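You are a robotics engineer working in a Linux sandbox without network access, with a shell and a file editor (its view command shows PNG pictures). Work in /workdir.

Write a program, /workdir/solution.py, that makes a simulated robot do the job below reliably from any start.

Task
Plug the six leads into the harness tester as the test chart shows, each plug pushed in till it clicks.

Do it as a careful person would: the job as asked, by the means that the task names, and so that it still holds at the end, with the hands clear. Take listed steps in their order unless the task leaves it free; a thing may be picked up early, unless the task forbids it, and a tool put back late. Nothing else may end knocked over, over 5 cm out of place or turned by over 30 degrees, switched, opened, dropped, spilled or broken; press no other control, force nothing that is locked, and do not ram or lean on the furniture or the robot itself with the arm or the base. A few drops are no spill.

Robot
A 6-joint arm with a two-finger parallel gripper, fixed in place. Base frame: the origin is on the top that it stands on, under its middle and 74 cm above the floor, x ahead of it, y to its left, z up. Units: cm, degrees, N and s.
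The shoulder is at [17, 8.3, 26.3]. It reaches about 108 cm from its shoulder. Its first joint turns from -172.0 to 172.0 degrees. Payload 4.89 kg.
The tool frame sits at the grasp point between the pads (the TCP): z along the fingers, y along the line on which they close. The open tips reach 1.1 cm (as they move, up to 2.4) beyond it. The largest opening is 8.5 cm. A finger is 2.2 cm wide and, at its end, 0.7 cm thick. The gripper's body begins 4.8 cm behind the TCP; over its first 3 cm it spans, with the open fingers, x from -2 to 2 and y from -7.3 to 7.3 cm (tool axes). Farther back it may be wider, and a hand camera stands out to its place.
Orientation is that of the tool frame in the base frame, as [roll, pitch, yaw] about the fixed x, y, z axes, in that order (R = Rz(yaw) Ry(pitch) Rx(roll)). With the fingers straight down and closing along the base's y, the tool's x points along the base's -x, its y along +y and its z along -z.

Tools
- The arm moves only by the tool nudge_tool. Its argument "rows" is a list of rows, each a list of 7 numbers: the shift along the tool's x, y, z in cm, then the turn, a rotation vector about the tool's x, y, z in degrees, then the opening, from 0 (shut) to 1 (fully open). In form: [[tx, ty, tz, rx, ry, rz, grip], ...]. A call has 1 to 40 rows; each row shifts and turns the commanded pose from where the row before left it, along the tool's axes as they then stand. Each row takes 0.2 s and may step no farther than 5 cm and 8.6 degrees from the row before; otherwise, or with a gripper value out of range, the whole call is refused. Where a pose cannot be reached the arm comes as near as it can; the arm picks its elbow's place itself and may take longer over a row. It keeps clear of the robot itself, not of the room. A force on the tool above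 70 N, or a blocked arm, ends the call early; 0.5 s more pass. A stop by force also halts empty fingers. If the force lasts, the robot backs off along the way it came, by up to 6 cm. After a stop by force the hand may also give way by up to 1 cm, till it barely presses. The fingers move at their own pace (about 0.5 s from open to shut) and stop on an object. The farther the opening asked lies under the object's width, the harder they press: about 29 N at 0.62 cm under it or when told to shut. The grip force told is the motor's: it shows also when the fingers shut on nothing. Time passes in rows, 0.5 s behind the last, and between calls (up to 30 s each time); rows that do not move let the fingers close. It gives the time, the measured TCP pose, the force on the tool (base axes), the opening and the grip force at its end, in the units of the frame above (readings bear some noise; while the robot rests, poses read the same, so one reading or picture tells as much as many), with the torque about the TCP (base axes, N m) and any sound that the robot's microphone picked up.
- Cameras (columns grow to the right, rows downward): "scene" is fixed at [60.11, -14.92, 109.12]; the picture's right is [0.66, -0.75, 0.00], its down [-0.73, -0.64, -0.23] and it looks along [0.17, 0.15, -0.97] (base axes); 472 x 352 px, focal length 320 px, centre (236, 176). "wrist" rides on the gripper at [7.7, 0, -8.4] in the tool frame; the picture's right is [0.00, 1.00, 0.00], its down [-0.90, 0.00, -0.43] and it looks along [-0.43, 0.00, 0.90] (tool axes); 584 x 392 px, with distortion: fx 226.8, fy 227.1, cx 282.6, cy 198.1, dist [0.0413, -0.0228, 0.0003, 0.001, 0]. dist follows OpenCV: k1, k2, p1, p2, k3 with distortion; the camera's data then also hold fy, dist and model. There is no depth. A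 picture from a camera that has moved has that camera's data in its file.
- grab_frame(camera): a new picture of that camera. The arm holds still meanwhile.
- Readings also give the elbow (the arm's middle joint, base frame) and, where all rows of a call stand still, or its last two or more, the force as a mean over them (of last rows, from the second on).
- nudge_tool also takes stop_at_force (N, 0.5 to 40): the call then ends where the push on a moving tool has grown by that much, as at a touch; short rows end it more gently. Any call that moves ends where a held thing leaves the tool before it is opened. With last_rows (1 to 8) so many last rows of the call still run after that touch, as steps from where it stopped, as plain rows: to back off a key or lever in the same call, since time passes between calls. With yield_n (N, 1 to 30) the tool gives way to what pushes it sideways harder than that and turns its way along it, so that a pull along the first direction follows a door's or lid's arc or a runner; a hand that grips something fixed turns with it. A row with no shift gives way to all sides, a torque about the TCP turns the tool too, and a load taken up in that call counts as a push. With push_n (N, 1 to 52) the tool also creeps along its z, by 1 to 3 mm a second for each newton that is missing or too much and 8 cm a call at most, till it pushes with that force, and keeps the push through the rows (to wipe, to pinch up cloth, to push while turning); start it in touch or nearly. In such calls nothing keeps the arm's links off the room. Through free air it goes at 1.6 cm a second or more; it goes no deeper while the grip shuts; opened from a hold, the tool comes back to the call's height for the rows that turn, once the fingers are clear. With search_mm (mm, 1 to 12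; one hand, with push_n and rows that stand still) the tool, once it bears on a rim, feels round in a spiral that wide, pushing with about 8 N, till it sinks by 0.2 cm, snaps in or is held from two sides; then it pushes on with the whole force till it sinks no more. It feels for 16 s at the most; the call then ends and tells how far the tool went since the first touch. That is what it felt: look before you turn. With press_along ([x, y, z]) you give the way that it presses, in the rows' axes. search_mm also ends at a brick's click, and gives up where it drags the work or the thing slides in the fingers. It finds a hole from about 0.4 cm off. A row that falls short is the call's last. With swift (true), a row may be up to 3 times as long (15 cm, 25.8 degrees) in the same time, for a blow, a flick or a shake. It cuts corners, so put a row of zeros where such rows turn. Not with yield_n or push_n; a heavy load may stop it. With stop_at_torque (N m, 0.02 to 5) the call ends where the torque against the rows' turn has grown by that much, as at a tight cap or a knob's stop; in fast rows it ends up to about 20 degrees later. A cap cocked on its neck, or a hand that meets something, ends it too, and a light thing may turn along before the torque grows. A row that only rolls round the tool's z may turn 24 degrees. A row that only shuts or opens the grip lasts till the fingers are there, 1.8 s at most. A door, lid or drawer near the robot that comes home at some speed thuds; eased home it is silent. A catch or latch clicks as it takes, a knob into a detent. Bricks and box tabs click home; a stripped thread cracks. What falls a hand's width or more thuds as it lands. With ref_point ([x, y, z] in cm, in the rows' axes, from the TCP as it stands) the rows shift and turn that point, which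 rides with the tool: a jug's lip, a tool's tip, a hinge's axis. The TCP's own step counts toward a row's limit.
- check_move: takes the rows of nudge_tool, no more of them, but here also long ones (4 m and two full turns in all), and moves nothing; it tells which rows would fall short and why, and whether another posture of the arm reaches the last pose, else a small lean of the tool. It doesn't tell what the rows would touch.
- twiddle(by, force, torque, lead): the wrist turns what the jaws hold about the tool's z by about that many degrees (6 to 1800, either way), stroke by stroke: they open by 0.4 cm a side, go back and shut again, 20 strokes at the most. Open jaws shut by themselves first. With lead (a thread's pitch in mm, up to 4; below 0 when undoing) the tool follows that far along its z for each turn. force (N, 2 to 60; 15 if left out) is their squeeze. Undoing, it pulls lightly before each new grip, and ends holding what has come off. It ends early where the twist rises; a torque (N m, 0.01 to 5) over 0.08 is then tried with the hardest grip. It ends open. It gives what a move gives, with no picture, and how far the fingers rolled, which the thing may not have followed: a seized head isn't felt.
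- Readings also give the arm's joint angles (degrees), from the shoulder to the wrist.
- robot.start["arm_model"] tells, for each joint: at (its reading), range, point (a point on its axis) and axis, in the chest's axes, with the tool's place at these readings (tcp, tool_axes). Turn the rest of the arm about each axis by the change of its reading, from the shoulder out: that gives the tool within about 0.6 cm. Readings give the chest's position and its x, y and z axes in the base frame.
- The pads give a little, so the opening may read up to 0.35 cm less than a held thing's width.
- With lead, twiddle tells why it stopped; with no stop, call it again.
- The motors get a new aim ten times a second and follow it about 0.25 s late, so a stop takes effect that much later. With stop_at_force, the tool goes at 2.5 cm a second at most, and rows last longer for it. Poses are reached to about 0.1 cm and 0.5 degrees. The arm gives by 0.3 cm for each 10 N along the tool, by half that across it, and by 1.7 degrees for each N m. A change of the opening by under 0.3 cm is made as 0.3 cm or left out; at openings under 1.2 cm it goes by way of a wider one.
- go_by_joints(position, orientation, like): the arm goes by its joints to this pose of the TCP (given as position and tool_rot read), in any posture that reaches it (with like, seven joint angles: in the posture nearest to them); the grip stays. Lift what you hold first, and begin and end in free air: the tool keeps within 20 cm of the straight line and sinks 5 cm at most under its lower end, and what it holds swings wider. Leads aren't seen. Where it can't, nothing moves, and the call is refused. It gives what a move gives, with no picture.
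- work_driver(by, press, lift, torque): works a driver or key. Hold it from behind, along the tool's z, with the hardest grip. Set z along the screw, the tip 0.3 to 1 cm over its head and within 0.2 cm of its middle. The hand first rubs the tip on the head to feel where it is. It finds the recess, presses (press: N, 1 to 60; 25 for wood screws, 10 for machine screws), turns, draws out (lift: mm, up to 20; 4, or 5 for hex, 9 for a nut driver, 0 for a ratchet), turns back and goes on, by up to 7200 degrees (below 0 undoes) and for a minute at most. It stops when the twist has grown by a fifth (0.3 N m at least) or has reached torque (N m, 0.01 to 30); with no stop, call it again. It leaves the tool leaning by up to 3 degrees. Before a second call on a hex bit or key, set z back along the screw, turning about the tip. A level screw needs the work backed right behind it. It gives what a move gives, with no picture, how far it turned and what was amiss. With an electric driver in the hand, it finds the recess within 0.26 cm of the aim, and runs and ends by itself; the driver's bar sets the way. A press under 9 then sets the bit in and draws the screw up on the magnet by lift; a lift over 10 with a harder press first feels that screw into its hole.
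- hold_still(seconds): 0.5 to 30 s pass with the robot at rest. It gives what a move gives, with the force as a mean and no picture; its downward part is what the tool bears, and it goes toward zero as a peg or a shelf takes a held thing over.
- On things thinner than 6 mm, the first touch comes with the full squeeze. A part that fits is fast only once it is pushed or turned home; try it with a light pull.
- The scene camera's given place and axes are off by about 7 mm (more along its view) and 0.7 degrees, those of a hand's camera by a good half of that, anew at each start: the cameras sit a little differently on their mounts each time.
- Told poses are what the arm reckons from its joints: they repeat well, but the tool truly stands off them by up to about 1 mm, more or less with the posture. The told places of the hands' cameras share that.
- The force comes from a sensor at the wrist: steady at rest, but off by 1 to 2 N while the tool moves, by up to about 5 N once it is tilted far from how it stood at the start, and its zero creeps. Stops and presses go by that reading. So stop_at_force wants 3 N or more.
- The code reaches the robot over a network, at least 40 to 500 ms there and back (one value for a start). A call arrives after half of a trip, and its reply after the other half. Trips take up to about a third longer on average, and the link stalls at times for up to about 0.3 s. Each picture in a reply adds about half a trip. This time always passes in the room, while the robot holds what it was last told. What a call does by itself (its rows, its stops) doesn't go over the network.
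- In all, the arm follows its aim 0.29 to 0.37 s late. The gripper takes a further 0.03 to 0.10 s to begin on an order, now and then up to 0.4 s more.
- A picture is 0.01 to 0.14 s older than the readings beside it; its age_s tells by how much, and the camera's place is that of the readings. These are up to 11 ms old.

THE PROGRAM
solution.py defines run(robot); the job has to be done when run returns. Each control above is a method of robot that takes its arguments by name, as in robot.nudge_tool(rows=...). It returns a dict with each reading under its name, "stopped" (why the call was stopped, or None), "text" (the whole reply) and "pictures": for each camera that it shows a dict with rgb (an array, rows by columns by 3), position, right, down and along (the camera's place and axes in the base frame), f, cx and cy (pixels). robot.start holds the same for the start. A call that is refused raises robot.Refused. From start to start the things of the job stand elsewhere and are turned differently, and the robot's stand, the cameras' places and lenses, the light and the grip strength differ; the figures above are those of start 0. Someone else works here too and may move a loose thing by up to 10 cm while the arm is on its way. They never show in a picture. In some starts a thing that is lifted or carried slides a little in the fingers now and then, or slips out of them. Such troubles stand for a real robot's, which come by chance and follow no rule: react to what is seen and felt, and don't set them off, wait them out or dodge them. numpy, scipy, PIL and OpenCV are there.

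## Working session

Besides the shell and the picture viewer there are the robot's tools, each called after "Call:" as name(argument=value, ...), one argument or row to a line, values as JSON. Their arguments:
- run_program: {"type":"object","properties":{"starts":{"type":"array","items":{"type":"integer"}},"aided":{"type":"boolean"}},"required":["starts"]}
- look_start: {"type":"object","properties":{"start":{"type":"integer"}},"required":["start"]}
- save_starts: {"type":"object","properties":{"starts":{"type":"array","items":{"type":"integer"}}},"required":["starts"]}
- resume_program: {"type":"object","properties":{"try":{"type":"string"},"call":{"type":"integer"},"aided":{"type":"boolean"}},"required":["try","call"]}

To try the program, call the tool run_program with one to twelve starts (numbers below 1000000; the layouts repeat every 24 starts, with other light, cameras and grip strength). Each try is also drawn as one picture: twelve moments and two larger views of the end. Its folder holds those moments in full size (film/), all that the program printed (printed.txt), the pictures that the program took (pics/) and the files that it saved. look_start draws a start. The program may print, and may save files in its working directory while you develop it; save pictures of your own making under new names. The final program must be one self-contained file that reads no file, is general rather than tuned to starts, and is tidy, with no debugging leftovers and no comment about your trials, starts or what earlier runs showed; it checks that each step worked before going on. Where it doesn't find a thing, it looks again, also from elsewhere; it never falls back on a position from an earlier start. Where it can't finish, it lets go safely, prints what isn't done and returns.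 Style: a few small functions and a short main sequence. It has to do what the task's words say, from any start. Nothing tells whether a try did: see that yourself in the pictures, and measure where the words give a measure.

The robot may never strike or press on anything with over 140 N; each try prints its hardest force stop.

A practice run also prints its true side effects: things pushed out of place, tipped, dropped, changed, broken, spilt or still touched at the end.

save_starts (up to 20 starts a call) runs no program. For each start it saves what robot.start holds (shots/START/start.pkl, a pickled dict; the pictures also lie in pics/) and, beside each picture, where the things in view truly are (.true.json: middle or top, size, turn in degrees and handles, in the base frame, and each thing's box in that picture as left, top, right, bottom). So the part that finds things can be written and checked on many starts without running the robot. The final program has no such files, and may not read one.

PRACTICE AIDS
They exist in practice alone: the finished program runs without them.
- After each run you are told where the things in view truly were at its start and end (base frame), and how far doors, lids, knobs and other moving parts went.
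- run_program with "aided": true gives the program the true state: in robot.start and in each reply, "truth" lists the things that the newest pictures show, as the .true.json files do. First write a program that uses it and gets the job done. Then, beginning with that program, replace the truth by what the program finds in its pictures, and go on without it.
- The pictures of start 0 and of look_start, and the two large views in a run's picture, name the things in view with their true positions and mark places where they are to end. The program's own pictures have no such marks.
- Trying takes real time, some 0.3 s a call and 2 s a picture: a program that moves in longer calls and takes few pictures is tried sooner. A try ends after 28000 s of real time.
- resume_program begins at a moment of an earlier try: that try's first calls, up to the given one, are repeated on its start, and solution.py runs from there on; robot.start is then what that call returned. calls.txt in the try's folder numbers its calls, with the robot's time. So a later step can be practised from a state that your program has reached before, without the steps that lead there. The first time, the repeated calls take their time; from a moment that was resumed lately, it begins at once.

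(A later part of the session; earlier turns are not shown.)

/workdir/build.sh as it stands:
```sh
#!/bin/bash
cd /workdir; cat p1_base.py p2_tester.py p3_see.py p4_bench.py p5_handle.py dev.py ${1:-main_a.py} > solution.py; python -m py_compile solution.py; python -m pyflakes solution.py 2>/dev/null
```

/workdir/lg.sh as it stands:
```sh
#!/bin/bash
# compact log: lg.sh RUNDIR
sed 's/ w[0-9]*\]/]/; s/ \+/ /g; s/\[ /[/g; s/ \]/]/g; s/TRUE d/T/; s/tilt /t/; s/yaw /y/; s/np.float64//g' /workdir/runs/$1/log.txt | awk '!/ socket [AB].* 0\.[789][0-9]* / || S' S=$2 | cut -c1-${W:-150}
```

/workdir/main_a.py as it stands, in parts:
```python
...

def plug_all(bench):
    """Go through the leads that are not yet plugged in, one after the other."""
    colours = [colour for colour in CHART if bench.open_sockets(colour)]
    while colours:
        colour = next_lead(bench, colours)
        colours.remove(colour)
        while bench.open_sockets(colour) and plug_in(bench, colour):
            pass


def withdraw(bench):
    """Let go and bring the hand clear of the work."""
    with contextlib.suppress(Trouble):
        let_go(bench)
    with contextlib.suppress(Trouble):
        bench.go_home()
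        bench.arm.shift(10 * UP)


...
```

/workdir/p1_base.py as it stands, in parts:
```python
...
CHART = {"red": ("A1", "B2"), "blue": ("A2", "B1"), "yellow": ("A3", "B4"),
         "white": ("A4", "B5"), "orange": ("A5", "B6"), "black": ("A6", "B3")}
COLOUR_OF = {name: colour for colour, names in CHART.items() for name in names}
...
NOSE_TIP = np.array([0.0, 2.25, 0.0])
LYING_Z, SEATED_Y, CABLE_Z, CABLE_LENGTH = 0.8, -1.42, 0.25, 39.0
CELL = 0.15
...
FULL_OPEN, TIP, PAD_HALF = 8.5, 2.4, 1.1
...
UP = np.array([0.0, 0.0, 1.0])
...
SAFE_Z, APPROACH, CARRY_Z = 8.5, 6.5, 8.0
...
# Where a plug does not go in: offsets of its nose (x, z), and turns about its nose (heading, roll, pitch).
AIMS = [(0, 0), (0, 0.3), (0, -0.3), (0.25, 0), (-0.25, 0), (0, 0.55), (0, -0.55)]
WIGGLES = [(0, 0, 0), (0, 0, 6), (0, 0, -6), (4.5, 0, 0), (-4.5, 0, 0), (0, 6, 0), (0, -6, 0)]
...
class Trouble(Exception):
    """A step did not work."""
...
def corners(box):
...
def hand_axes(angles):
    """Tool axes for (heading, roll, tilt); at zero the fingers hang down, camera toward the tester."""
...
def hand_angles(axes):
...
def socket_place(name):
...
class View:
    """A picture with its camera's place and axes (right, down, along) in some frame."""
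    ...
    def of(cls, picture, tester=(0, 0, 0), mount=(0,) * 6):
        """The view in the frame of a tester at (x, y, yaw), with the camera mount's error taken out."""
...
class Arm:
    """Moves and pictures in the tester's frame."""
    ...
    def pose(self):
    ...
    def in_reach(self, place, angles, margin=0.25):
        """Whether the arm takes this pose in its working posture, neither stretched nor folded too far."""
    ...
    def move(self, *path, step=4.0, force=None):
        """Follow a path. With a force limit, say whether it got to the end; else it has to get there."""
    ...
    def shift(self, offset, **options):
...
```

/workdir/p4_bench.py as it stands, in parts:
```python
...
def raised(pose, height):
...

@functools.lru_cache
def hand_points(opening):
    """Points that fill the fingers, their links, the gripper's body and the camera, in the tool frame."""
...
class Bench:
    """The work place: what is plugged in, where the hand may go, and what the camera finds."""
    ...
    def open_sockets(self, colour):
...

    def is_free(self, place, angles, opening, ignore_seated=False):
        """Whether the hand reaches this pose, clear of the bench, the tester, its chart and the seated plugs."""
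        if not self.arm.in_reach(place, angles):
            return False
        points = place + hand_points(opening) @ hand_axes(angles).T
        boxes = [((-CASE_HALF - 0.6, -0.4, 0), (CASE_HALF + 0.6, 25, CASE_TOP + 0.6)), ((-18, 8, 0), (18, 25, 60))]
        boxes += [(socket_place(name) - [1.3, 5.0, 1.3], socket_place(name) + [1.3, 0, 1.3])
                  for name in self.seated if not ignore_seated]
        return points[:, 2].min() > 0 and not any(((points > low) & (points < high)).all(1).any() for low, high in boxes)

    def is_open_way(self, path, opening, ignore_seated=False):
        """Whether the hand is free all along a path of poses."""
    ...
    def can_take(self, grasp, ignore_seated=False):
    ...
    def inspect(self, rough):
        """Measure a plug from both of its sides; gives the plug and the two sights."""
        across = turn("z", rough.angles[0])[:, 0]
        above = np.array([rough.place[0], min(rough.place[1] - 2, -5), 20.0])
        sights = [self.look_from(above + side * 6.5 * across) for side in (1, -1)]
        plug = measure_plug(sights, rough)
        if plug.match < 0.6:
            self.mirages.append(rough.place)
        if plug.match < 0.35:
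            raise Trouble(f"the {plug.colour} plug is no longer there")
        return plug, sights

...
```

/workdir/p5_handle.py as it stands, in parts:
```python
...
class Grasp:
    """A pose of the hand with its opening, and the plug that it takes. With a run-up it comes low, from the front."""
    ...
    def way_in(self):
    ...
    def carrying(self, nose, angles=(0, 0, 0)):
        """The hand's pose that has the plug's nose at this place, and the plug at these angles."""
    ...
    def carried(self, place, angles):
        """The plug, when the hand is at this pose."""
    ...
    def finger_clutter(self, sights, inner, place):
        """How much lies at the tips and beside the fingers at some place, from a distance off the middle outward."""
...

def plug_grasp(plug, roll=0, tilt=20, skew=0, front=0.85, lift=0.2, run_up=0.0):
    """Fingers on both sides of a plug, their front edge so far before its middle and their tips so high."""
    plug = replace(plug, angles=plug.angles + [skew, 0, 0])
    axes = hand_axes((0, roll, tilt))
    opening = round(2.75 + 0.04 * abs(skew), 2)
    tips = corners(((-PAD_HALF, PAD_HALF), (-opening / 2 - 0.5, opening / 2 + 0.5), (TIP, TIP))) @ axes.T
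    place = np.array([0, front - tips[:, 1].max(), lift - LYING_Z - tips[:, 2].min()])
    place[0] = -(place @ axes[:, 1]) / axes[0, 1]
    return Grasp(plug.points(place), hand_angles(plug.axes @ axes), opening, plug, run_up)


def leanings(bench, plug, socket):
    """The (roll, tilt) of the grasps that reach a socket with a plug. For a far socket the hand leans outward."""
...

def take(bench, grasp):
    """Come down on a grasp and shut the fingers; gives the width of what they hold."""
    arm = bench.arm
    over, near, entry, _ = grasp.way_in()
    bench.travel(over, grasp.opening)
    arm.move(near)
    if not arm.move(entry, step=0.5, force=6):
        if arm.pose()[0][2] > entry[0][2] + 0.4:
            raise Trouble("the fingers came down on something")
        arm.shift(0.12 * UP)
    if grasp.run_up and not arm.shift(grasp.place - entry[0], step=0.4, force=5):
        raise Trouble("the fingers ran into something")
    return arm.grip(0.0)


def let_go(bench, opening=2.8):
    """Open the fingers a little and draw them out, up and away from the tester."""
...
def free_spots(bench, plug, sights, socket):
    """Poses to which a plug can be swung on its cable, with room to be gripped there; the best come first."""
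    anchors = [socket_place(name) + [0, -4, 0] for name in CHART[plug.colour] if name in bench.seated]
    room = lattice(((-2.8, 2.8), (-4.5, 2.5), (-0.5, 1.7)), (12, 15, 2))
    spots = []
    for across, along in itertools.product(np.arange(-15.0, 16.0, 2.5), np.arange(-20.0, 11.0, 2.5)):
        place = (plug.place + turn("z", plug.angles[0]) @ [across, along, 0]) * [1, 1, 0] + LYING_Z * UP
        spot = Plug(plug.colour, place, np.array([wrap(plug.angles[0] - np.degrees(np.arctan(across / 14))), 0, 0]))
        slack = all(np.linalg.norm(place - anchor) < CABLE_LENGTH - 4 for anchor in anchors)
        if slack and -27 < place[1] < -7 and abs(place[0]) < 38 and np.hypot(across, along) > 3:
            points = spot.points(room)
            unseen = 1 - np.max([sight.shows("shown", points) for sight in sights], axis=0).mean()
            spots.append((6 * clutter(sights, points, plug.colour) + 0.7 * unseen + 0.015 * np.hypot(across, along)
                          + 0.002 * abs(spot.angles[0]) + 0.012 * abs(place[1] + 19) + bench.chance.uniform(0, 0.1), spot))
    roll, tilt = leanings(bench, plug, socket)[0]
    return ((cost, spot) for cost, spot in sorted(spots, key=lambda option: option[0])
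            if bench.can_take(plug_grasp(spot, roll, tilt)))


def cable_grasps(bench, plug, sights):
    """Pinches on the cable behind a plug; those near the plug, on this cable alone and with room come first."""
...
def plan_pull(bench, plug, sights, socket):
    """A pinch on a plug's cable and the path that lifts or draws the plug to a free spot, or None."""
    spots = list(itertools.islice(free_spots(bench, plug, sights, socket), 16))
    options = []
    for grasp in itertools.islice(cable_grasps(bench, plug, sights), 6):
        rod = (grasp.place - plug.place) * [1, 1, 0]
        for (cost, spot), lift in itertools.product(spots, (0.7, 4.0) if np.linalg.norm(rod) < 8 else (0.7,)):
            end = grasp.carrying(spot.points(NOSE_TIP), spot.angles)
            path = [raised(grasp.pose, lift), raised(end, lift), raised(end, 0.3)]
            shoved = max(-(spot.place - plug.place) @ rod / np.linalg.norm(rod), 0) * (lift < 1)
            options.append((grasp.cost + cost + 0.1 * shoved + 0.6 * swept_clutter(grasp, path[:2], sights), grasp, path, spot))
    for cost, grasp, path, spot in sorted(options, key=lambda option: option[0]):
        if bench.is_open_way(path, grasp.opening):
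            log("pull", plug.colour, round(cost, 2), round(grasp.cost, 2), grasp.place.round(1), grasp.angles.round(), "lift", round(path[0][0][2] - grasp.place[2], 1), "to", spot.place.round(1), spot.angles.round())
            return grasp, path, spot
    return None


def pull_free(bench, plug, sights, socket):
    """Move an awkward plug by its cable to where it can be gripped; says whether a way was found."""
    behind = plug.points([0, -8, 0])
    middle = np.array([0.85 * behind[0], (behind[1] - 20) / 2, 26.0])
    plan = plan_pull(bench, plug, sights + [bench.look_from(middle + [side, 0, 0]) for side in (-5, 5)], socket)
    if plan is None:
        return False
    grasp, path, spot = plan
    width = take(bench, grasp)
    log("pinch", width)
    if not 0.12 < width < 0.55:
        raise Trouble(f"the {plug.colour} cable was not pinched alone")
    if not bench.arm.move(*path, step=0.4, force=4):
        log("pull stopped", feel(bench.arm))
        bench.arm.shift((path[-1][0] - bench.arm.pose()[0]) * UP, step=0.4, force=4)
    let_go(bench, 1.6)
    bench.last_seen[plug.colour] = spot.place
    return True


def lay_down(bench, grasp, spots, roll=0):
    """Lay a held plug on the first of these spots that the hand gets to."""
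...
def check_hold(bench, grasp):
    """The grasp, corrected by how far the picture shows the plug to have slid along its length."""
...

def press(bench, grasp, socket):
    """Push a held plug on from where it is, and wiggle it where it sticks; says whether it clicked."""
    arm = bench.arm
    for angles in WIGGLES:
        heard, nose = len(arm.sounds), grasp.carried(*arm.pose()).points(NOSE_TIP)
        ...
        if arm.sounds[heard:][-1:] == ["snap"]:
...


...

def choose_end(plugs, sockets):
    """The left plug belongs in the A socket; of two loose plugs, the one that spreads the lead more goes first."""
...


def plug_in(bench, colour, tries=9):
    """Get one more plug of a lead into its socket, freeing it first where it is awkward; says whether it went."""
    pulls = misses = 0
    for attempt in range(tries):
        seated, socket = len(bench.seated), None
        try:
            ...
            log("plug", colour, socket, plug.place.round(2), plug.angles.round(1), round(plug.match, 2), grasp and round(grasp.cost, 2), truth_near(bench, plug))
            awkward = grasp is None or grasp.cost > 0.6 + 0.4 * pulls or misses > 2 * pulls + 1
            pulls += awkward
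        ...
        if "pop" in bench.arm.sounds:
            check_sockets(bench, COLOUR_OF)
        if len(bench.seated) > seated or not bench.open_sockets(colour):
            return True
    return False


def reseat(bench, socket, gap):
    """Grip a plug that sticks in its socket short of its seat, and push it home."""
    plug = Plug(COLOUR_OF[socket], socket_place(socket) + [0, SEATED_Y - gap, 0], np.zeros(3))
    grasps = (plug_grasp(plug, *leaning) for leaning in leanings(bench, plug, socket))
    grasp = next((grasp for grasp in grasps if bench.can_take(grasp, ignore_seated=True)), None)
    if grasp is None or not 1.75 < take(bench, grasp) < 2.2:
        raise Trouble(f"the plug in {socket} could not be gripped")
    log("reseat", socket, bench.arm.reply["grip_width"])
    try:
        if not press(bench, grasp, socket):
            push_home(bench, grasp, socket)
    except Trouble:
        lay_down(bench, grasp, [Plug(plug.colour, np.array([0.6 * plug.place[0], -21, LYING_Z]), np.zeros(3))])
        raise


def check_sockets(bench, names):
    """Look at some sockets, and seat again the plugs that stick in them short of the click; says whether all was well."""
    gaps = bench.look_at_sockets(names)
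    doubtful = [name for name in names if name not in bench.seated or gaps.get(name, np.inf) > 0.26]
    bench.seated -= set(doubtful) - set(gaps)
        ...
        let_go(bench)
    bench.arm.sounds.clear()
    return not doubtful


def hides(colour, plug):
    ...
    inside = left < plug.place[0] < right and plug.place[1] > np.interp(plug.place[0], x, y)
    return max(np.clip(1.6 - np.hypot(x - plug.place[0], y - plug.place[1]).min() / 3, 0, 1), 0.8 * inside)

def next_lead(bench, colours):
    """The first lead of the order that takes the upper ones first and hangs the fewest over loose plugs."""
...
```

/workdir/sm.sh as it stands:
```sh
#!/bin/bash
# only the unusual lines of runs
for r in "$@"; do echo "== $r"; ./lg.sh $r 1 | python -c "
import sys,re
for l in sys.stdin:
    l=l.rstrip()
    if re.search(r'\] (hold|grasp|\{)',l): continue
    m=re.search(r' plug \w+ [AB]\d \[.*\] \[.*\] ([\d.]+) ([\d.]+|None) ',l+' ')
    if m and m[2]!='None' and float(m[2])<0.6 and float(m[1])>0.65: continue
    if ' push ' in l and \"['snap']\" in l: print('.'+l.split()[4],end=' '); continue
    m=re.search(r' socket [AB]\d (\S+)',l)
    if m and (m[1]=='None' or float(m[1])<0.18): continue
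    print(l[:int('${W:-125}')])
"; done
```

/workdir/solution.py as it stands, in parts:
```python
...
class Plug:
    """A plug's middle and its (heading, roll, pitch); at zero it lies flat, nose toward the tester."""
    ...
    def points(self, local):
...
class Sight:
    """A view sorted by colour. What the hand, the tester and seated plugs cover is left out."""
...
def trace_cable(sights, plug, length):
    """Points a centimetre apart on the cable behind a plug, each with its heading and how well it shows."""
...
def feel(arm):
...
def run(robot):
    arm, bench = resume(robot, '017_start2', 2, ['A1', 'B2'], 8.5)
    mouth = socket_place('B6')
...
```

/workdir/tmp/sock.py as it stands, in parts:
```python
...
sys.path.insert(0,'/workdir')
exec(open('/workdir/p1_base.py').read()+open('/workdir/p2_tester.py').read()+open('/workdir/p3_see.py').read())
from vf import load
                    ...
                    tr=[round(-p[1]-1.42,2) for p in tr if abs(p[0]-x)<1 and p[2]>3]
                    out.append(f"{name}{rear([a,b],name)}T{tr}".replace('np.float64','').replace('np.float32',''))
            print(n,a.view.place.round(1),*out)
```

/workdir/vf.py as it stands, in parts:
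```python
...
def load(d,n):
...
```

```bash
cd /workdir && cp p5_handle.py old/p5_handle_v3.py
python - <<'EOF'
s=open('/workdir/p5_handle.py').read()
a=s.index('def plug_grasp'); b=s.index('def take(')
s=s[:a]+'''def plug_grasp(plug, tilt, skew=0, front=0.85, lift=0.2, run_up=0.0):
    """Fingers on both sides of a plug, their front edge so far before its middle and their tips so high."""
    plug = replace(plug, angles=plug.angles + [skew, 0, 0])
    axes = hand_axes((0, 0, tilt))
    tips = corners(((-PAD_HALF, PAD_HALF), (0,), (TIP,))) @ axes.T
    place = [0, front - tips[:, 1].max(), lift - LYING_Z - tips[:, 2].min()]
    return Grasp(plug.points(place), hand_angles(plug.axes @ axes), 2.75 + 0.04 * abs(skew), plug, run_up)


def seat_angles(arm, grasp, socket):
    """The angles of a held plug at which the arm reaches a socket: square, or at the end of its reach a little askew."""
    deep = socket_place(socket) + [0, 1, 0]
    leans = (side * amount * np.array([2, 1, 0]) for amount in np.arange(0, 2.85, 0.1) for side in (-1, 1))
    return next((angles for angles in leans if arm.in_reach(*grasp.carrying(deep, angles), margin=0.2)), None)


def tilts_for(arm, plug, socket):
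    """The tilts of the hand with which a plug gets into a socket, each with how far askew; the squarest come first."""
    leans = {tilt: seat_angles(arm, plug_grasp(plug, tilt), socket) for tilt in (22, 32, 10, 42, 50)}
    found = sorted(((tilt, abs(lean[1])) for tilt, lean in leans.items() if lean is not None), key=lambda option: option[1])
    if not found:
        raise Trouble(f"{socket} is out of reach")
    return found


def ways_to_socket(bench, grasp, socket):
    """Paths that lift a plug and bring it before its socket; a first plug spreads its lead along the bench's front."""
    mouth, lean = socket_place(socket), seat_angles(bench.arm, grasp, socket)
    nose = grasp.plug.points(NOSE_TIP)
    lanes = (-14, -10, -5) if len(bench.open_sockets(grasp.plug.colour)) == 2 else (-7, -4)
    if bench.loops_around(grasp.plug.place):
        lanes = sorted({max(lane, min(nose[1], -3.5)) for lane in lanes})
    for lane in lanes if lean is not None else ():
        for inward in (1, 4):
            way = [raised(grasp.pose, CARRY_Z - grasp.plug.place[2]),
                   grasp.carrying(np.array([mouth[0] - inward * np.sign(mouth[0]), lane, CARRY_Z]), lean),
                   grasp.carrying(mouth + [0, -3.2, 1.2], lean)]
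            if bench.is_open_way([grasp.pose] + way, 2.0, ignore_seated=True):
                yield way
                break


def plan_grasp(bench, plug, sights, socket):
    """The best grasp in which a loose plug can go into its socket, or None."""
    options, tilts = [], tilts_for(bench.arm, plug, socket)
    for (tilt, lean), skew, (front, lift), run_up in itertools.product(
            tilts, (0, -14, 14), ((0.85, 0.2), (0.85, 0.5), (0.3, 0.2), (0.3, 0.5)), (0, 2, 4, 6)):
        if run_up and (tilt > 32 or skew or front < 0.5):
            continue
        grasp = plug_grasp(plug, tilt, skew, front, lift, run_up)
        inner = 1.25 + 0.02 * abs(skew)
        grasp.cost = (0.004 * abs(tilt - (10 if run_up else 24)) + 0.4 * (lean - tilts[0][1]) + 0.018 * abs(skew)
                      + 0.1 * (0.85 - front) + 0.15 * (lift - 0.2) + bench.chance.uniform(0, 0.03)
                      + grasp.finger_clutter(sights, inner, grasp.way_in()[2][0]) @ [3, 5])
        if run_up:
            grasp.cost += 0.15 + 0.02 * run_up + grasp.finger_clutter(sights, inner, grasp.place) @ [0.4, 1.5]
        options.append(grasp)
    return next((grasp for grasp in sorted(options, key=lambda grasp: grasp.cost)
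                 if bench.can_take(grasp) and any(ways_to_socket(bench, grasp, socket))), None)


'''+s[b:]
s=s.replace('''    roll, tilt = leanings(bench, plug, socket)[0]
''','''    tilt = tilts_for(bench.arm, plug, socket)[0][0]
''').replace("plug_grasp(spot, roll, tilt)","plug_grasp(spot, tilt)")
s=s.replace('''            shoved = max(''','''            if bench.strains(grasp.place, end[0]) or lift > 1 and bench.strains(plug.place, spot.place):
                continue
            shoved = max(''')
s=s.replace('''        bench.arm.shift((path[-1][0] - bench.arm.pose()[0]) * UP, step=0.4, force=4)
''','''        back = (grasp.place - bench.arm.pose()[0]) * [1, 1, 0]
        bench.arm.shift(back * 3 / max(np.linalg.norm(back), 3), step=0.4, force=4)
        bench.arm.shift((path[-1][0] - bench.arm.pose()[0]) * UP, step=0.4, force=4)
''')
a=s.index('def press('); b=s.index('def choose_end')
s=s[:a]+'''def press(bench, grasp, socket, lean):
    """Push a held plug on from where it is, and wiggle it where it sticks; says whether it clicked."""
    arm = bench.arm
    for wiggle in WIGGLES:
        heard, nose = len(arm.sounds), grasp.carried(*arm.pose()).points(NOSE_TIP)
        path = grasp.carrying(nose, lean + wiggle), grasp.carrying(nose * [1, 0, 1] + [0, 2.3, 0], lean + wiggle)
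        if not arm.in_reach(*path[0], margin=-0.1):
            continue
        arm.move(*path, step=0.15, force=28 if nose[1] > 0.25 else 22)
        nose = grasp.carried(*arm.pose()).points(NOSE_TIP)
        log("push", socket, wiggle, (nose - socket_place(socket)).round(2), arm.reply["grip_width"], arm.sounds[heard:], bool(arm.reply["stopped"]))
        if arm.sounds[heard:][-1:] == ["snap"]:
            return True
        if arm.reply["grip_width"] < 1.5:
            raise Trouble(f"the plug slipped from the fingers at {socket}")
        if nose[1] < 0.25:
            break
    return False


def push_home(bench, grasp, socket):
    """Set a held plug before its socket and push it in till it clicks; where it does not enter, aim a little beside."""
    arm, lean = bench.arm, seat_angles(bench.arm, grasp, socket)
    for x, z in AIMS if lean is not None else ():
        nose = grasp.carried(*arm.pose()).points(NOSE_TIP)
        out = [grasp.carrying(nose * [1, 0, 1] + [0, -0.7, 0], lean)] if nose[1] > -0.7 else []
        arm.move(*out, grasp.carrying(socket_place(socket) + [x, -0.7, z], lean), step=0.5, force=25 if out else 10)
        if press(bench, grasp, socket, lean):
            return
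    raise Trouble(f"the plug did not click into {socket}")


def carry(bench, grasp, socket):
    """Bring a held plug before its socket; where its lead catches, go back and take another way."""
    for way in ways_to_socket(bench, grasp, socket):
        if bench.arm.move(*way, step=1.0, force=6):
            return
        log("caught", feel(bench.arm))
        if bench.arm.reply["grip_width"] < 1.5:
            raise Trouble(f"the {grasp.plug.colour} plug slipped from the fingers")
    raise Trouble(f"the {grasp.plug.colour} lead was caught on the way")


def insert(bench, grasp, sights, socket, misses):
    """Take a plug, carry it to its socket and push it home. Where that fails, lay it on a free spot."""
    plug = grasp.plug
    width = take(bench, grasp)
    log("grasp", grasp.angles.round(1), grasp.opening, "run-up", grasp.run_up, round(grasp.cost, 2), width)
    is_square = abs(width - PLUG_WIDTH) < 0.085 + 0.03 * misses
    if not 1.45 < width < 2.5 or not is_square and not misses:
        raise Trouble(f"the {plug.colour} plug is not square in the fingers")
    grasp = check_hold(bench, grasp)
    try:
        if not is_square:
            raise Trouble(f"the {plug.colour} plug lies on its side or edge")
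        carry(bench, grasp, socket)
        grasp = check_hold(bench, grasp)
        push_home(bench, grasp, socket)
    except Trouble as trouble:
        log("failed", trouble)
        spots = (spot for _, spot in free_spots(bench, plug, sights, socket) if not bench.strains(plug.place, spot.place))
        lay_down(bench, grasp, [*itertools.islice(spots, 2), plug], bench.chance.choice((-35, 35)) if width < 1.78 else 0)
        raise
    bench.seated.add(socket)
    let_go(bench)


'''+s[b:]
s=s.replace("grasp.cost > 0.6 + 0.4 * pulls","grasp.cost > 0.95 + 0.4 * pulls")
s=s.replace('''            check_sockets(bench, COLOUR_OF)
        if len(bench.seated) > seated or not bench.open_sockets(colour):
            return True''','''            check_sockets(bench, COLOUR_OF)
            bench.arm.sounds.clear()
        if bench.seated != seated:
            return True''').replace("seated, socket = len(bench.seated), None","seated = set(bench.seated)")
s=s.replace("    bench.arm.sounds.clear()\n    return not doubtful","    return not doubtful")
s=s.replace('''freeing it first where it is awkward; says whether it went."""''','''freeing it first where it is awkward; says whether any socket changed."""''')
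a=s.index('def reseat('); b=s.index('def check_sockets')
s=s[:a]+'''def reseat(bench, socket, gap):
    """Grip a plug that sticks in its socket short of its seat, and push it home."""
    arm, heard = bench.arm, len(bench.arm.sounds)
    plug = Plug(COLOUR_OF[socket], socket_place(socket) + [0, SEATED_Y - gap, 0], np.zeros(3))
    tilts = [tilt for tilt, _ in tilts_for(arm, plug, socket)]
    grasps = (plug_grasp(replace(plug, angles=seat_angles(arm, plug_grasp(plug, tilt), socket)), tilt) for tilt in tilts)
    grasp = next((grasp for grasp in grasps if bench.can_take(grasp, ignore_seated=True)), None)
    if grasp is None or abs(take(bench, grasp) - PLUG_WIDTH) > 0.2:
        raise Trouble(f"the plug in {socket} could not be gripped")
    log("reseat", socket, bench.arm.reply["grip_width"], arm.sounds[heard:])
    try:
        if "snap" not in arm.sounds[heard:] and not press(bench, grasp, socket, grasp.plug.angles):
            push_home(bench, grasp, socket)
    except Trouble:
        lay_down(bench, grasp, [Plug(plug.colour, np.array([0.6 * plug.place[0], -12, LYING_Z]), np.zeros(3))])
        raise
    bench.seated.add(socket)


'''+s[b:]
s=s.replace('''    return max(np.clip(1.6 - np.hypot(x - plug.place[0], y - plug.place[1]).min() / 3, 0, 1), 0.8 * inside)''',
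'''    beneath = plug.place[1] > -8 and min(abs(plug.place[0] - left), abs(plug.place[0] - right)) < 5
    return max(np.clip(1.6 - np.hypot(x - plug.place[0], y - plug.place[1]).min() / 3, 0, 1), 0.7 * inside, 2.5 * beneath)''')
open('/workdir/p5_handle.py','w').write(s)

s=open('/workdir/p4_bench.py').read()
s=s.replace('''    def is_free(self''','''    def loops_around(self, place):
        """The finished leads that hang around a place or close by it."""
        return [colour for colour in CHART if not self.open_sockets(colour) and slack(colour, place) > -2.5]

    def strains(self, start, end):
        """Whether a move would draw taut a finished lead that hangs around its start."""
        return any(slack(colour, end) < min(slack(colour, start) - 0.3, 1.0) for colour in self.loops_around(start))

    def is_free(self''',1)
s=s.replace('''@functools.lru_cache
def hand_points''','''def slack(colour, place):
    """How much cable is to spare when a lead runs from one of its sockets by way of some place to the other."""
    return CABLE_LENGTH - sum(np.linalg.norm(place - socket_place(name) + [0, 4, 0]) for name in CHART[colour])


@functools.lru_cache
def hand_points''',1)
open('/workdir/p4_bench.py','w').write(s)
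s=open('/workdir/p1_base.py').read()
s=s.replace("LYING_Z, SEATED_Y, CABLE_Z, CABLE_LENGTH = 0.8, -1.42, 0.25, 39.0","PLUG_WIDTH, LYING_Z, SEATED_Y, CABLE_Z, CABLE_LENGTH = 1.9, 0.8, -1.42, 0.25, 39.0")
s=s.replace("AIMS = [(0, 0), (0, 0.3), (0, -0.3), (0.25, 0), (-0.25, 0), (0, 0.55), (0, -0.55)]","AIMS = [(0, -0.05), (0, -0.3), (0, 0.22), (-0.25, -0.05), (0.25, -0.05), (0, -0.55), (0, 0.5)]")
open('/workdir/p1_base.py','w').write(s)
s=open('/workdir/main_a.py').read()
a=s.index('def plug_all'); b=s.index('def withdraw')
s=s[:a]+'''def plug_all(bench):
    """Plug in lead after lead; one that will not go in is left for the next round."""
    stuck = set()
    for _ in range(2 * len(CHART)):
        colours = [colour for colour in CHART if bench.open_sockets(colour) and colour not in stuck]
        if not colours:
            break
        colour = next_lead(bench, colours)
        for _ in bench.open_sockets(colour):
            before = set(bench.seated)
            if not plug_in(bench, colour):
                stuck.add(colour)
            if not bench.seated > before or not bench.open_sockets(colour):
                break


'''+s[b:]
open('/workdir/main_a.py','w').write(s)
EOF
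./build.sh; grep -n "leanings\|way_to_socket" solution.py
cat > tmp/t1.py <<'EOF'
import sys,pickle
sys.path.insert(0,'/workdir')
exec(''.join(open(f'/workdir/{p}.py').read() for p in 'p1_base p2_tester p3_see p4_bench p5_handle'.split()))
from vf import load
np.set_printoptions(suppress=True,linewidth=200)
log=lambda *a: print(*a)
truth_near=lambda *a:''
class R: pass
def setup(run,start):
    r=R(); r.start=pickle.load(open(f'/workdir/shots/{start%24}/start.pkl','rb'))
    arm=Arm(r); arm.tester,arm.mount,arm.white,arm.hand=pickle.load(open(f'/workdir/runs/{run}/calib.pkl','rb'))
    return arm,Bench(arm)
def sight(bench,run,n):
    f=load('/workdir/runs/'+run,n); a=bench.arm; bench.seated=set(f['seated'])
    return Sight(View.of(f['pic'],a.tester,a.mount),a.white,a.hand,bench.seated)
EOF
cat > tmp/t2.py <<'EOF'
exec(open('/workdir/tmp/t1.py').read())
for run,st in (('017_start2',2),('017_start19',19),('016_start8',8)):
    arm,bench=setup(run,st)
    p=Plug('red',np.array([0,-15,.8]),np.zeros(3))
    print(st,[(n,[(t,round(l,1)) for t,l in tilts_for(arm,p,n)]) for n in ('A1','B5','B6')].__repr__().replace('np.float64',''))
arm,bench=setup('017_start2',2)
S=[sight(bench,'017_start2',n) for n in (209,210,211,212)]
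p=Plug('red',np.array([-17.47,-1.75,.88]),np.array([56.7,0,-7]))
print([(q[0].round(1),round(q[2],2)) for q in trace_cable(S,p,18)])
print(len(list(cable_grasps(bench,p,S))), len(list(free_spots(bench,p,S,'A1'))))
EOF
python tmp/t2.py; python vf.py runs/017_start2 209 212
```

```text
2 [('A1', [(22, (0.0)), (32, (0.0)), (10, (0.0)), (42, (0.0)), (50, (0.0))]), ('B5', [(22, (0.0)), (32, (0.0)), (10, (0.0)), (42, (0.0)), (50, (0.0))]), ('B6', [(42, (2.1)), (50, (2.1)), (32, (2.3))])]
19 [('A1', [(22, (0.0)), (32, (0.0)), (10, (0.0)), (42, (0.0)), (50, (0.0))]), ('B5', [(22, (0.0)), (32, (0.0)), (10, (0.0)), (42, (0.0)), (50, (0.0))]), ('B6', [(22, (0.0)), (32, (0.0)), (10, (0.0)), (42, (0.0)), (50, (0.0))])]
8 [('A1', [(22, (0.0)), (32, (0.0)), (10, (0.0)), (42, (0.0)), (50, (0.0))]), ('B5', [(22, (0.0)), (32, (0.0)), (42, (0.0)), (50, (0.0)), (10, (0.4))]), ('B6', [(22, (0.0)), (32, (0.0)), (42, (0.0)), (50, (0.0))])]
[(array([-14.7,  -3.3,   0.2]), np.float32(0.54)), (array([-13.7,  -3.5,   0.2]), np.float32(0.66)), (array([-12.8,  -3.8,   0.2]), np.float32(0.7)), (array([-11.8,  -4.1,   0.2]), np.float32(0.85))]
0 50
```

View /workdir/tmp/a.png

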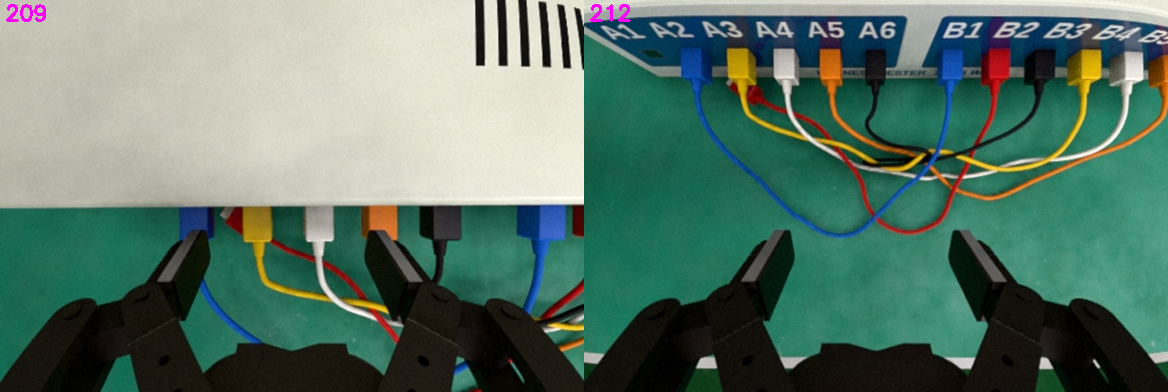

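```bash
cd /workdir && sed -i 's/min(rough.place\[1\] - 2, -5), 20.0/min(rough.place[1] - 2, -4.5 - 6.5 * abs(across[1])), 20.0/' p4_bench.py && sed -i '/print(f"Trouble: {trouble}.")/d' p5_handle.py && ./build.sh
```

```text
(no output)
```

Call:
run_program(
  starts=[2,3,4,5],
  aided=true,
)

```text
start 2: the program ran to its end; ended at 6513 s after 3309 calls; force stops 21, the hardest at 76 N; side effects: none; picture: runs/020_start2/film.png
truly, at the start (base frame, cm): red lead middle [83.2, 3.5, 0.3]; red plug middle [80.1, 15.5, 0.8], turned 1.0 degrees; red plug middle [85.7, 15.7, 0.8], turned 1.0 degrees; blue lead middle [35.6, 2.6, 0.3]; blue plug middle [39.5, 14.4, 0.8], turned -31.0 degrees; blue plug middle [44.3, 11.5, 0.8], turned -31.0 degrees; yellow lead middle [97.0, -11.2, 0.3]; yellow plug middle [94.9, 1.0, 0.8], turned -3.0 degrees; yellow plug middle [100.5, 0.7, 0.8], turned -3.0 degrees; white lead middle [65.4, -7.1, 0.5]; white plug middle [57.6, 2.6, 0.8], turned 27.0 degrees; white plug middle [62.8, 5.1, 0.8], turned 25.0 degrees; orange lead middle [65.2, -3.7, 0.4]; orange plug middle [70.4, 7.5, 0.8], turned -37.0 degrees; orange plug middle [74.9, 4.1, 0.8], turned -37.0 degrees; black lead middle [97.7, 2.7, 0.4]
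truly, at the end (base frame, cm): red lead middle [68.0, 13.1, 3.7]; red plug middle [51.6, 18.1, 4.6], turned 2.0 degrees; red plug middle [77.5, 15.0, 1.4], turned 1.0 degrees; blue lead middle [67.8, 7.8, 2.6]; blue plug middle [55.7, 18.1, 4.6], turned 0.0 degrees; blue plug middle [79.6, 18.0, 4.7], turned 3.0 degrees; yellow lead middle [77.4, 9.9, 2.9]; yellow plug middle [60.1, 17.9, 4.6], turned 6.0 degrees; yellow plug middle [92.1, 18.1, 4.7], turned 0.0 degrees; white lead middle [81.6, 10.8, 4.4]; white plug middle [64.1, 18.1, 4.7], turned 0.0 degrees; white plug middle [96.2, 18.0, 4.5], turned -2.0 degrees; orange lead middle [83.5, 12.0, 3.8]; orange plug middle [100.4, 18.0, 4.6], turned -3.0 degrees; orange plug middle [68.3, 18.1, 4.6], turned 0.0 degrees; black lead middle [79.4, 11.7, 2.9]
Not done: red in B2, black in A6.

start 3: the program ran to its end; ended at 3498 s after 2313 calls; force stops 0; side effects: none; picture: runs/020_start3/film.png
truly, at the start (base frame, cm): red lead middle [78.2, -2.7, 0.3]; red plug middle [76.8, 9.6, 0.8], turned -6.0 degrees; red plug middle [82.4, 8.9, 0.8], turned -6.0 degrees; blue lead middle [37.7, 8.5, 0.3]; blue plug middle [36.4, 20.8, 0.8], turned -7.0 degrees; blue plug middle [41.9, 20.2, 0.8], turned -7.0 degrees; yellow lead middle [102.8, -7.0, 0.3]; yellow plug middle [102.0, 5.4, 0.8], turned -9.0 degrees; yellow plug middle [107.5, 4.5, 0.8], turned -9.0 degrees; white lead middle [54.6, -6.7, 0.3]; white plug middle [55.4, 5.7, 0.8], turned -17.0 degrees; white plug middle [60.7, 4.1, 0.8], turned -17.0 degrees; orange lead middle [71.8, 4.3, 0.3]; orange plug middle [70.7, 16.7, 0.8], turned -8.0 degrees; orange plug middle [76.2, 15.9, 0.8], turned -8.0 degrees; black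 lead middle [96.5, 0.3, 0.3]
truly, at the end (base frame, cm): red lead middle [67.9, 10.1, 2.3]; red plug middle [51.5, 18.1, 4.6], turned 0.0 degrees; red plug middle [83.7, 18.1, 4.6], turned 0.0 degrees; blue lead middle [67.8, 7.7, 2.6]; blue plug middle [55.7, 18.1, 4.6], turned 0.0 degrees; blue plug middle [79.5, 18.1, 4.6], turned 0.0 degrees; yellow lead middle [76.0, 9.7, 3.2]; yellow plug middle [59.9, 18.1, 4.6], turned 0.0 degrees; yellow plug middle [92.1, 18.1, 4.6], turned 0.0 degrees; white lead middle [80.2, 9.7, 3.3]; white plug middle [64.1, 18.1, 4.6], turned 0.0 degrees; white plug middle [96.3, 18.1, 4.6], turned 0.0 degrees; orange lead middle [74.5, 9.3, 2.8]; orange plug middle [68.3, 18.1, 4.6], turned 0.0 degrees; orange plug middle [71.2, 18.1, 6.5], turned 88.0 degrees; black lead middle [80.4, 6.8, 2.1]
Not done: orange in B6, black in A6.

start 4: the program ran to its end; ended at 3210 s after 1917 calls; force stops 0; side effects: none; picture: runs/020_start4/film.png
truly, at the start (base frame, cm): red lead middle [87.5, -4.0, 0.3]; red plug middle [78.3, 4.4, 0.8], turned 35.0 degrees; red plug middle [82.9, 7.5, 0.8], turned 35.0 degrees; blue lead middle [38.5, 4.5, 0.3]; blue plug middle [42.3, 16.3, 0.8], turned -31.0 degrees; blue plug middle [47.1, 13.4, 0.8], turned -31.0 degrees; yellow lead middle [103.6, 5.0, 0.3]; white lead middle [52.9, -7.2, 0.3]; white plug middle [56.6, 4.6, 0.8], turned -30.0 degrees; white plug middle [61.4, 1.8, 0.8], turned -30.0 degrees; orange lead middle [64.5, 0.9, 0.3]; orange plug middle [59.7, 12.4, 0.8], turned -28.0 degrees; orange plug middle [64.7, 9.8, 0.8], turned -28.0 degrees; black lead middle [85.0, 3.7, 0.9]
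truly, at the end (base frame, cm): red lead middle [67.7, 9.8, 2.9]; red plug middle [51.5, 18.1, 4.6], turned 0.0 degrees; red plug middle [83.7, 18.1, 4.5], turned 0.0 degrees; blue lead middle [67.5, 10.2, 2.9]; blue plug middle [79.5, 18.1, 4.6], turned 0.0 degrees; blue plug middle [55.7, 18.1, 4.6], turned 0.0 degrees; yellow lead middle [76.1, 9.6, 3.3]; yellow plug middle [59.9, 18.1, 4.6], turned 0.0 degrees; yellow plug middle [92.1, 18.1, 4.6], turned 0.0 degrees; white lead middle [80.2, 9.7, 3.4]; white plug middle [64.1, 18.1, 4.6], turned 0.0 degrees; white plug middle [96.3, 18.1, 4.6], turned 0.0 degrees; orange lead middle [84.7, 11.3, 2.9]; orange plug middle [68.3, 18.1, 4.6], turned 1.0 degrees; orange plug middle [100.3, 17.7, 4.3], turned -5.0 degrees; black lead middle [79.9, 6.8, 2.0]
Not done: orange in B6.

start 5: the program ran to its end; ended at 1058 s after 495 calls; force stops 4, the hardest at 73 N; side effects: none; picture: runs/020_start5/film.png
truly, at the start (base frame, cm): red lead middle [83.0, -5.3, 0.3]; red plug middle [76.6, 5.3, 0.8], turned 18.0 degrees; red plug middle [81.9, 7.1, 0.8], turned 18.0 degrees; blue lead middle [39.1, -0.1, 0.3]; blue plug middle [43.7, 11.4, 0.8], turned -35.0 degrees; blue plug middle [48.3, 8.2, 0.8], turned -35.0 degrees; yellow lead middle [103.8, -6.2, 0.3]; yellow plug middle [102.4, 6.1, 0.8], turned -6.0 degrees; yellow plug middle [107.9, 5.5, 0.8], turned -6.0 degrees; white lead middle [62.2, -2.7, 0.3]; white plug middle [56.5, 8.3, 0.8], turned 14.0 degrees; white plug middle [61.9, 9.7, 0.8], turned 14.0 degrees; orange lead middle [72.8, 3.8, 0.3]; orange plug middle [69.2, 15.2, 0.8], turned 12.0 degrees; orange plug middle [74.7, 16.4, 0.8], turned 12.0 degrees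; black lead middle [99.3, 2.7, 0.3]
truly, at the end (base frame, cm): red lead middle [68.1, 10.1, 2.3]; red plug middle [51.6, 18.1, 4.6], turned 3.0 degrees; red plug middle [83.7, 18.1, 4.6], turned 0.0 degrees; blue lead middle [67.8, 7.7, 2.5]; blue plug middle [55.7, 18.1, 4.6], turned 0.0 degrees; blue plug middle [79.5, 18.1, 4.6], turned 0.0 degrees; yellow lead middle [75.9, 9.6, 3.5]; yellow plug middle [59.9, 18.1, 4.7], turned 0.0 degrees; yellow plug middle [92.1, 18.1, 4.6], turned 0.0 degrees; white lead middle [80.0, 9.9, 3.2]; white plug middle [64.1, 18.1, 4.6], turned 0.0 degrees; white plug middle [96.3, 18.1, 4.6], turned 0.0 degrees; orange lead middle [84.1, 12.8, 3.8]; orange plug middle [100.4, 18.1, 4.6], turned -3.0 degrees; orange plug middle [68.3, 18.1, 4.6], turned -179.0 degrees; black lead middle [77.8, 7.6, 2.3]
All twelve plugs have clicked in and sit as the chart shows.
```

```bash
cd /workdir; W=115 ./sm.sh 020_start5 | head -50; W=115 ./sm.sh 020_start4 | head -42
```

```text
== 020_start5
[c39 f14 t60] TROUBLE the red plug is not in its place between the fingers
[c66 f23 t114] push A1 (0, 0, 0) [0.04 -0.12 -0.06] 1.95 [] True
[c68 f23 t118] push A1 (0, 0, 0) [-0.03 -0.09 -0.38] 1.92 [] True
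.A1 .B2 [c101 f34 t187] plug orange B6 [-4.09 -4.73 0.8] [13.5 0. 0.] 0.82 1.09 T[0.18 -0.01 -0.] y13 t90 z [0.0, 1.6]
[c105 f36 t193] pull orange 0.64 0.26 [-3.2 -8.5 2.7] [14. 0. 25.] lift 4.0 to [-8.4 -8.3 0.8] [33. 0. 0.]
[c109 f36 t201] pinch 0.56
[c109 f36 t201] TROUBLE the orange cable was not pinched alone
[c126 f43 t223] plug orange B6 [-4.31 -4.73 0.8] [15.5 0. 0.] 0.76 1.13 T[0.21 -0.01 -0.] y14 t90 z [0.0, 1.6]
[c132 f44 t233] failed the orange lead was caught on the way
[c132 f44 t233] lay down [-8.7 -7.2 0.8] [49. 0. 0.] 0
[c134 f44 t243] TROUBLE the orange lead was caught on the way
[c151 f51 t266] plug orange B6 [-6.47 -5.05 0.8] [8.9 0. 0.] 0.77 1.96 T[0.17 0.01 -0.] y9 t91 z [0.0, 1.7]
[c155 f53 t273] pull orange 0.76 0.41 [-6.2 -18.3 2.5] [1. 0. 5.] lift 0.7 to [-3.6 -7.1 0.8] [-1. 0. 0.]
[c159 f53 t281] pinch 0.28
[c168 f56 t295] plug orange B6 [-6.35 -6.99 0.8] [9.9 0. 0.] 0.73 1.2 T[0.25 -0.06 -0.] y10 t91 z [0.0, 1.6]
[c179 f58 t331] push B6 (0, 0, 0) [0.11 0.38 -0.13] 1.92 [] True
[c180 f58 t334] push B6 (0, 0, 6) [0.15 0.44 -0.07] 1.92 [] True
[c181 f58 t338] push B6 (-4.5, 0, 0) [0.15 0.5 -0.07] 1.92 [] True
[c182 f58 t342] push B6 (0, -6, 0) [0.2 0.93 -0.08] 2.01 [] False
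[c184 f58 t347] push B6 (0, 0, 0) [0.17 1.14 0.] 1.92 [] False
[c185 f58 t350] push B6 (0, 0, 6) [0.16 1.23 0.11] 1.92 [] False
[c186 f58 t354] push B6 (-4.5, 0, 0) [0.24 1.09 -0.03] 1.92 [] False
[c187 f58 t354] stopped: stopped in row 6: the force on the tool passed its limit at 72 N (the readings are from af
[c187 f58 t355] push B6 (0, -6, 0) [0.22 1.14 0.04] 1.95 [] True
[c189 f58 t362] push B6 (0, 0, 0) [0.17 0.99 0.11] 1.92 [] True
[c190 f58 t366] push B6 (0, 0, 6) [0.15 1.21 0.18] 1.92 [] False
[c191 f58 t369] push B6 (-4.5, 0, 0) [0.26 1.07 0.04] 1.92 [] False
[c192 f58 t372] push B6 (0, -6, 0) [0.17 1.17 0.13] 2.01 [] False
[c194 f58 t376] push B6 (0, 0, 0) [0.12 1.18 0.09] 1.95 [] False
[c195 f58 t376] stopped: stopped in row 12: the force on the tool passed its limit at 73 N (the readings are from a
[c195 f58 t380] push B6 (0, 0, 6) [0.12 1.21 0.24] 1.95 [] True
[c196 f58 t383] push B6 (-4.5, 0, 0) [0.23 1.02 0.13] 1.92 [] False
[c197 f58 t386] push B6 (0, -6, 0) [0.11 1.14 0.13] 2.01 [] False
[c199 f58 t390] push B6 (0, 0, 0) [0.15 1.16 0.21] 1.92 [] False
[c200 f58 t393] push B6 (0, 0, 6) [0.15 1.23 0.33] 1.92 [] False
[c201 f58 t393] stopped: stopped in row 10: the force on the tool passed its limit at 72 N (the readings are from a
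[c201 f58 t396] push B6 (-4.5, 0, 0) [0.21 1.03 0.21] 1.92 [] True
[c202 f58 t399] push B6 (0, -6, 0) [0.18 1.04 0.16] 1.92 [] False
[c204 f58 t404] push B6 (0, 0, 0) [0.13 1.11 -0.43] 1.92 [] False
[c205 f58 t408] push B6 (0, 0, 6) [0.13 1.21 -0.27] 1.92 [] False
[c206 f58 t411] push B6 (-4.5, 0, 0) [0.19 1.07 -0.41] 1.92 [] False
[c207 f58 t411] stopped: stopped in row 6: the force on the tool passed its limit at 72 N (the readings are from af
[c207 f58 t413] push B6 (0, -6, 0) [0.17 1.12 -0.27] 1.92 [] True
[c209 f58 t420] push B6 (0, 0, 0) [-0.01 1.14 0.39] 1.92 [] True
[c210 f58 t423] push B6 (0, 0, 6) [0. 1.19 0.42] 1.92 [] False
[c211 f58 t426] push B6 (-4.5, 0, 0) [0.09 1.05 0.26] 1.92 [] False
[c212 f58 t429] push B6 (0, -6, 0) [0.06 1.17 0.38] 1.92 [] False
[c212 f58 t429] failed the plug did not click into B6
[c213 f58 t432] TROUBLE the plug did not click into B6
== 020_start4
.A6 .B3 [c83 f28 t169] push B6 (0, 0, 0) [0.08 0.42 -0.11] 1.89 [] True
.B6 .A5 [c121 f40 t244] TROUBLE the blue plug is not square in the fingers
[c148 f49 t306] push B1 (0, 0, 0) [0.04 0.04 -0.] 1.96 [] True
[c150 f49 t311] push B1 (0, 0, 0) [0.21 0.15 -0.09] 1.96 [] True
[c152 f49 t317] push B1 (0, 0, 0) [0.04 0.25 0.23] 1.91 [] True
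[c153 f49 t321] push B1 (0, 0, 6) [0.12 1.25 0.45] 1.89 [] False
[c154 f49 t325] push B1 (0, 0, -6) [0.09 1.95 0.56] 1.89 [] False
[c155 f49 t327] push B1 (4.5, 0, 0) [-0.06 1.98 0.8] 1.89 [] False
[c156 f49 t330] push B1 (-4.5, 0, 0) [0.22 2.02 0.85] 1.91 [] False
[c157 f49 t332] push B1 (0, 6, 0) [0.05 2.09 0.7] 1.96 [] False
[c158 f49 t334] push B1 (0, -6, 0) [0.11 2.07 0.82] 1.96 [] False
[c160 f49 t338] push B1 (0, 0, 0) [-0.37 1.74 -0.71] 1.89 [] False
[c161 f49 t340] push B1 (0, 0, 6) [-0.29 1.77 -0.49] 1.89 [] False
[c162 f49 t343] push B1 (0, 0, -6) [-0.28 1.98 -0.81] 1.89 [] False
[c163 f49 t346] push B1 (4.5, 0, 0) [-0.39 2. -0.61] 1.89 [] False
[c164 f49 t348] push B1 (-4.5, 0, 0) [-0.14 2.04 -0.59] 1.89 [] False
[c165 f49 t350] push B1 (0, 6, 0) [-0.36 2.07 -0.66] 1.89 [] False
[c166 f49 t352] push B1 (0, -6, 0) [-0.14 2.09 -0.45] 1.89 [] False
[c168 f49 t356] push B1 (0, 0, 0) [0. 2.07 -0.28] 1.89 [] False
[c169 f49 t358] push B1 (0, 0, 6) [0.09 1.99 -0.26] 1.89 [] False
[c170 f49 t361] push B1 (0, 0, -6) [0.05 1.96 -0.61] 1.89 [] False
[c171 f49 t363] push B1 (4.5, 0, 0) [-0.11 2.01 -0.34] 1.89 [] False
[c172 f49 t365] push B1 (-4.5, 0, 0) [0.2 2.04 -0.37] 1.89 [] False
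[c173 f49 t367] push B1 (0, 6, 0) [-0.06 2.11 -0.44] 1.89 [] False
[c174 f49 t369] push B1 (0, -6, 0) [0.18 2.1 -0.23] 1.89 [] False
[c176 f49 t374] push B1 (0, 0, 0) [-0.15 2.08 -0.66] 1.89 [] False
[c177 f49 t376] push B1 (0, 0, 6) [-0.14 2. -0.61] 1.89 [] False
[c178 f49 t378] push B1 (0, 0, -6) [-0.15 1.95 -1.03] 1.89 [] False
[c179 f49 t381] push B1 (4.5, 0, 0) [-0.32 2. -0.77] 1.89 [] False
[c180 f49 t383] push B1 (-4.5, 0, 0) [-0.02 2.02 -0.78] 1.89 [] False
[c181 f49 t385] push B1 (0, 6, 0) [-0.27 2.09 -0.83] 1.89 [] False
[c182 f49 t387] push B1 (0, -6, 0) [-0.03 2.1 -0.61] 1.89 [] False
[c184 f49 t392] push B1 (0, 0, 0) [-0.08 2.09 0.35] 1.89 [] False
[c185 f49 t394] push B1 (0, 0, 6) [-0.06 1.99 0.42] 1.89 [] False
[c186 f49 t397] push B1 (0, 0, -6) [-0.06 1.96 0.01] 1.89 [] False
[c187 f49 t399] push B1 (4.5, 0, 0) [-0.22 2.02 0.28] 1.89 [] False
[c188 f49 t401] push B1 (-4.5, 0, 0) [0.09 2.01 0.25] 1.89 [] False
[c189 f49 t403] push B1 (0, 6, 0) [-0.19 2.09 0.18] 1.89 [] False
[c190 f49 t405] push B1 (0, -6, 0) [0.05 2.08 0.39] 1.89 [] False
[c190 f49 t405] failed the plug did not click into B1
[c191 f49 t407] lay down [-32.8 -10.1 0.8] [-8. 0. 0.] 0Exception ignored on flushing sys.stdout:
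BrokenPipeError: [Errno 32] Broken pipe
```

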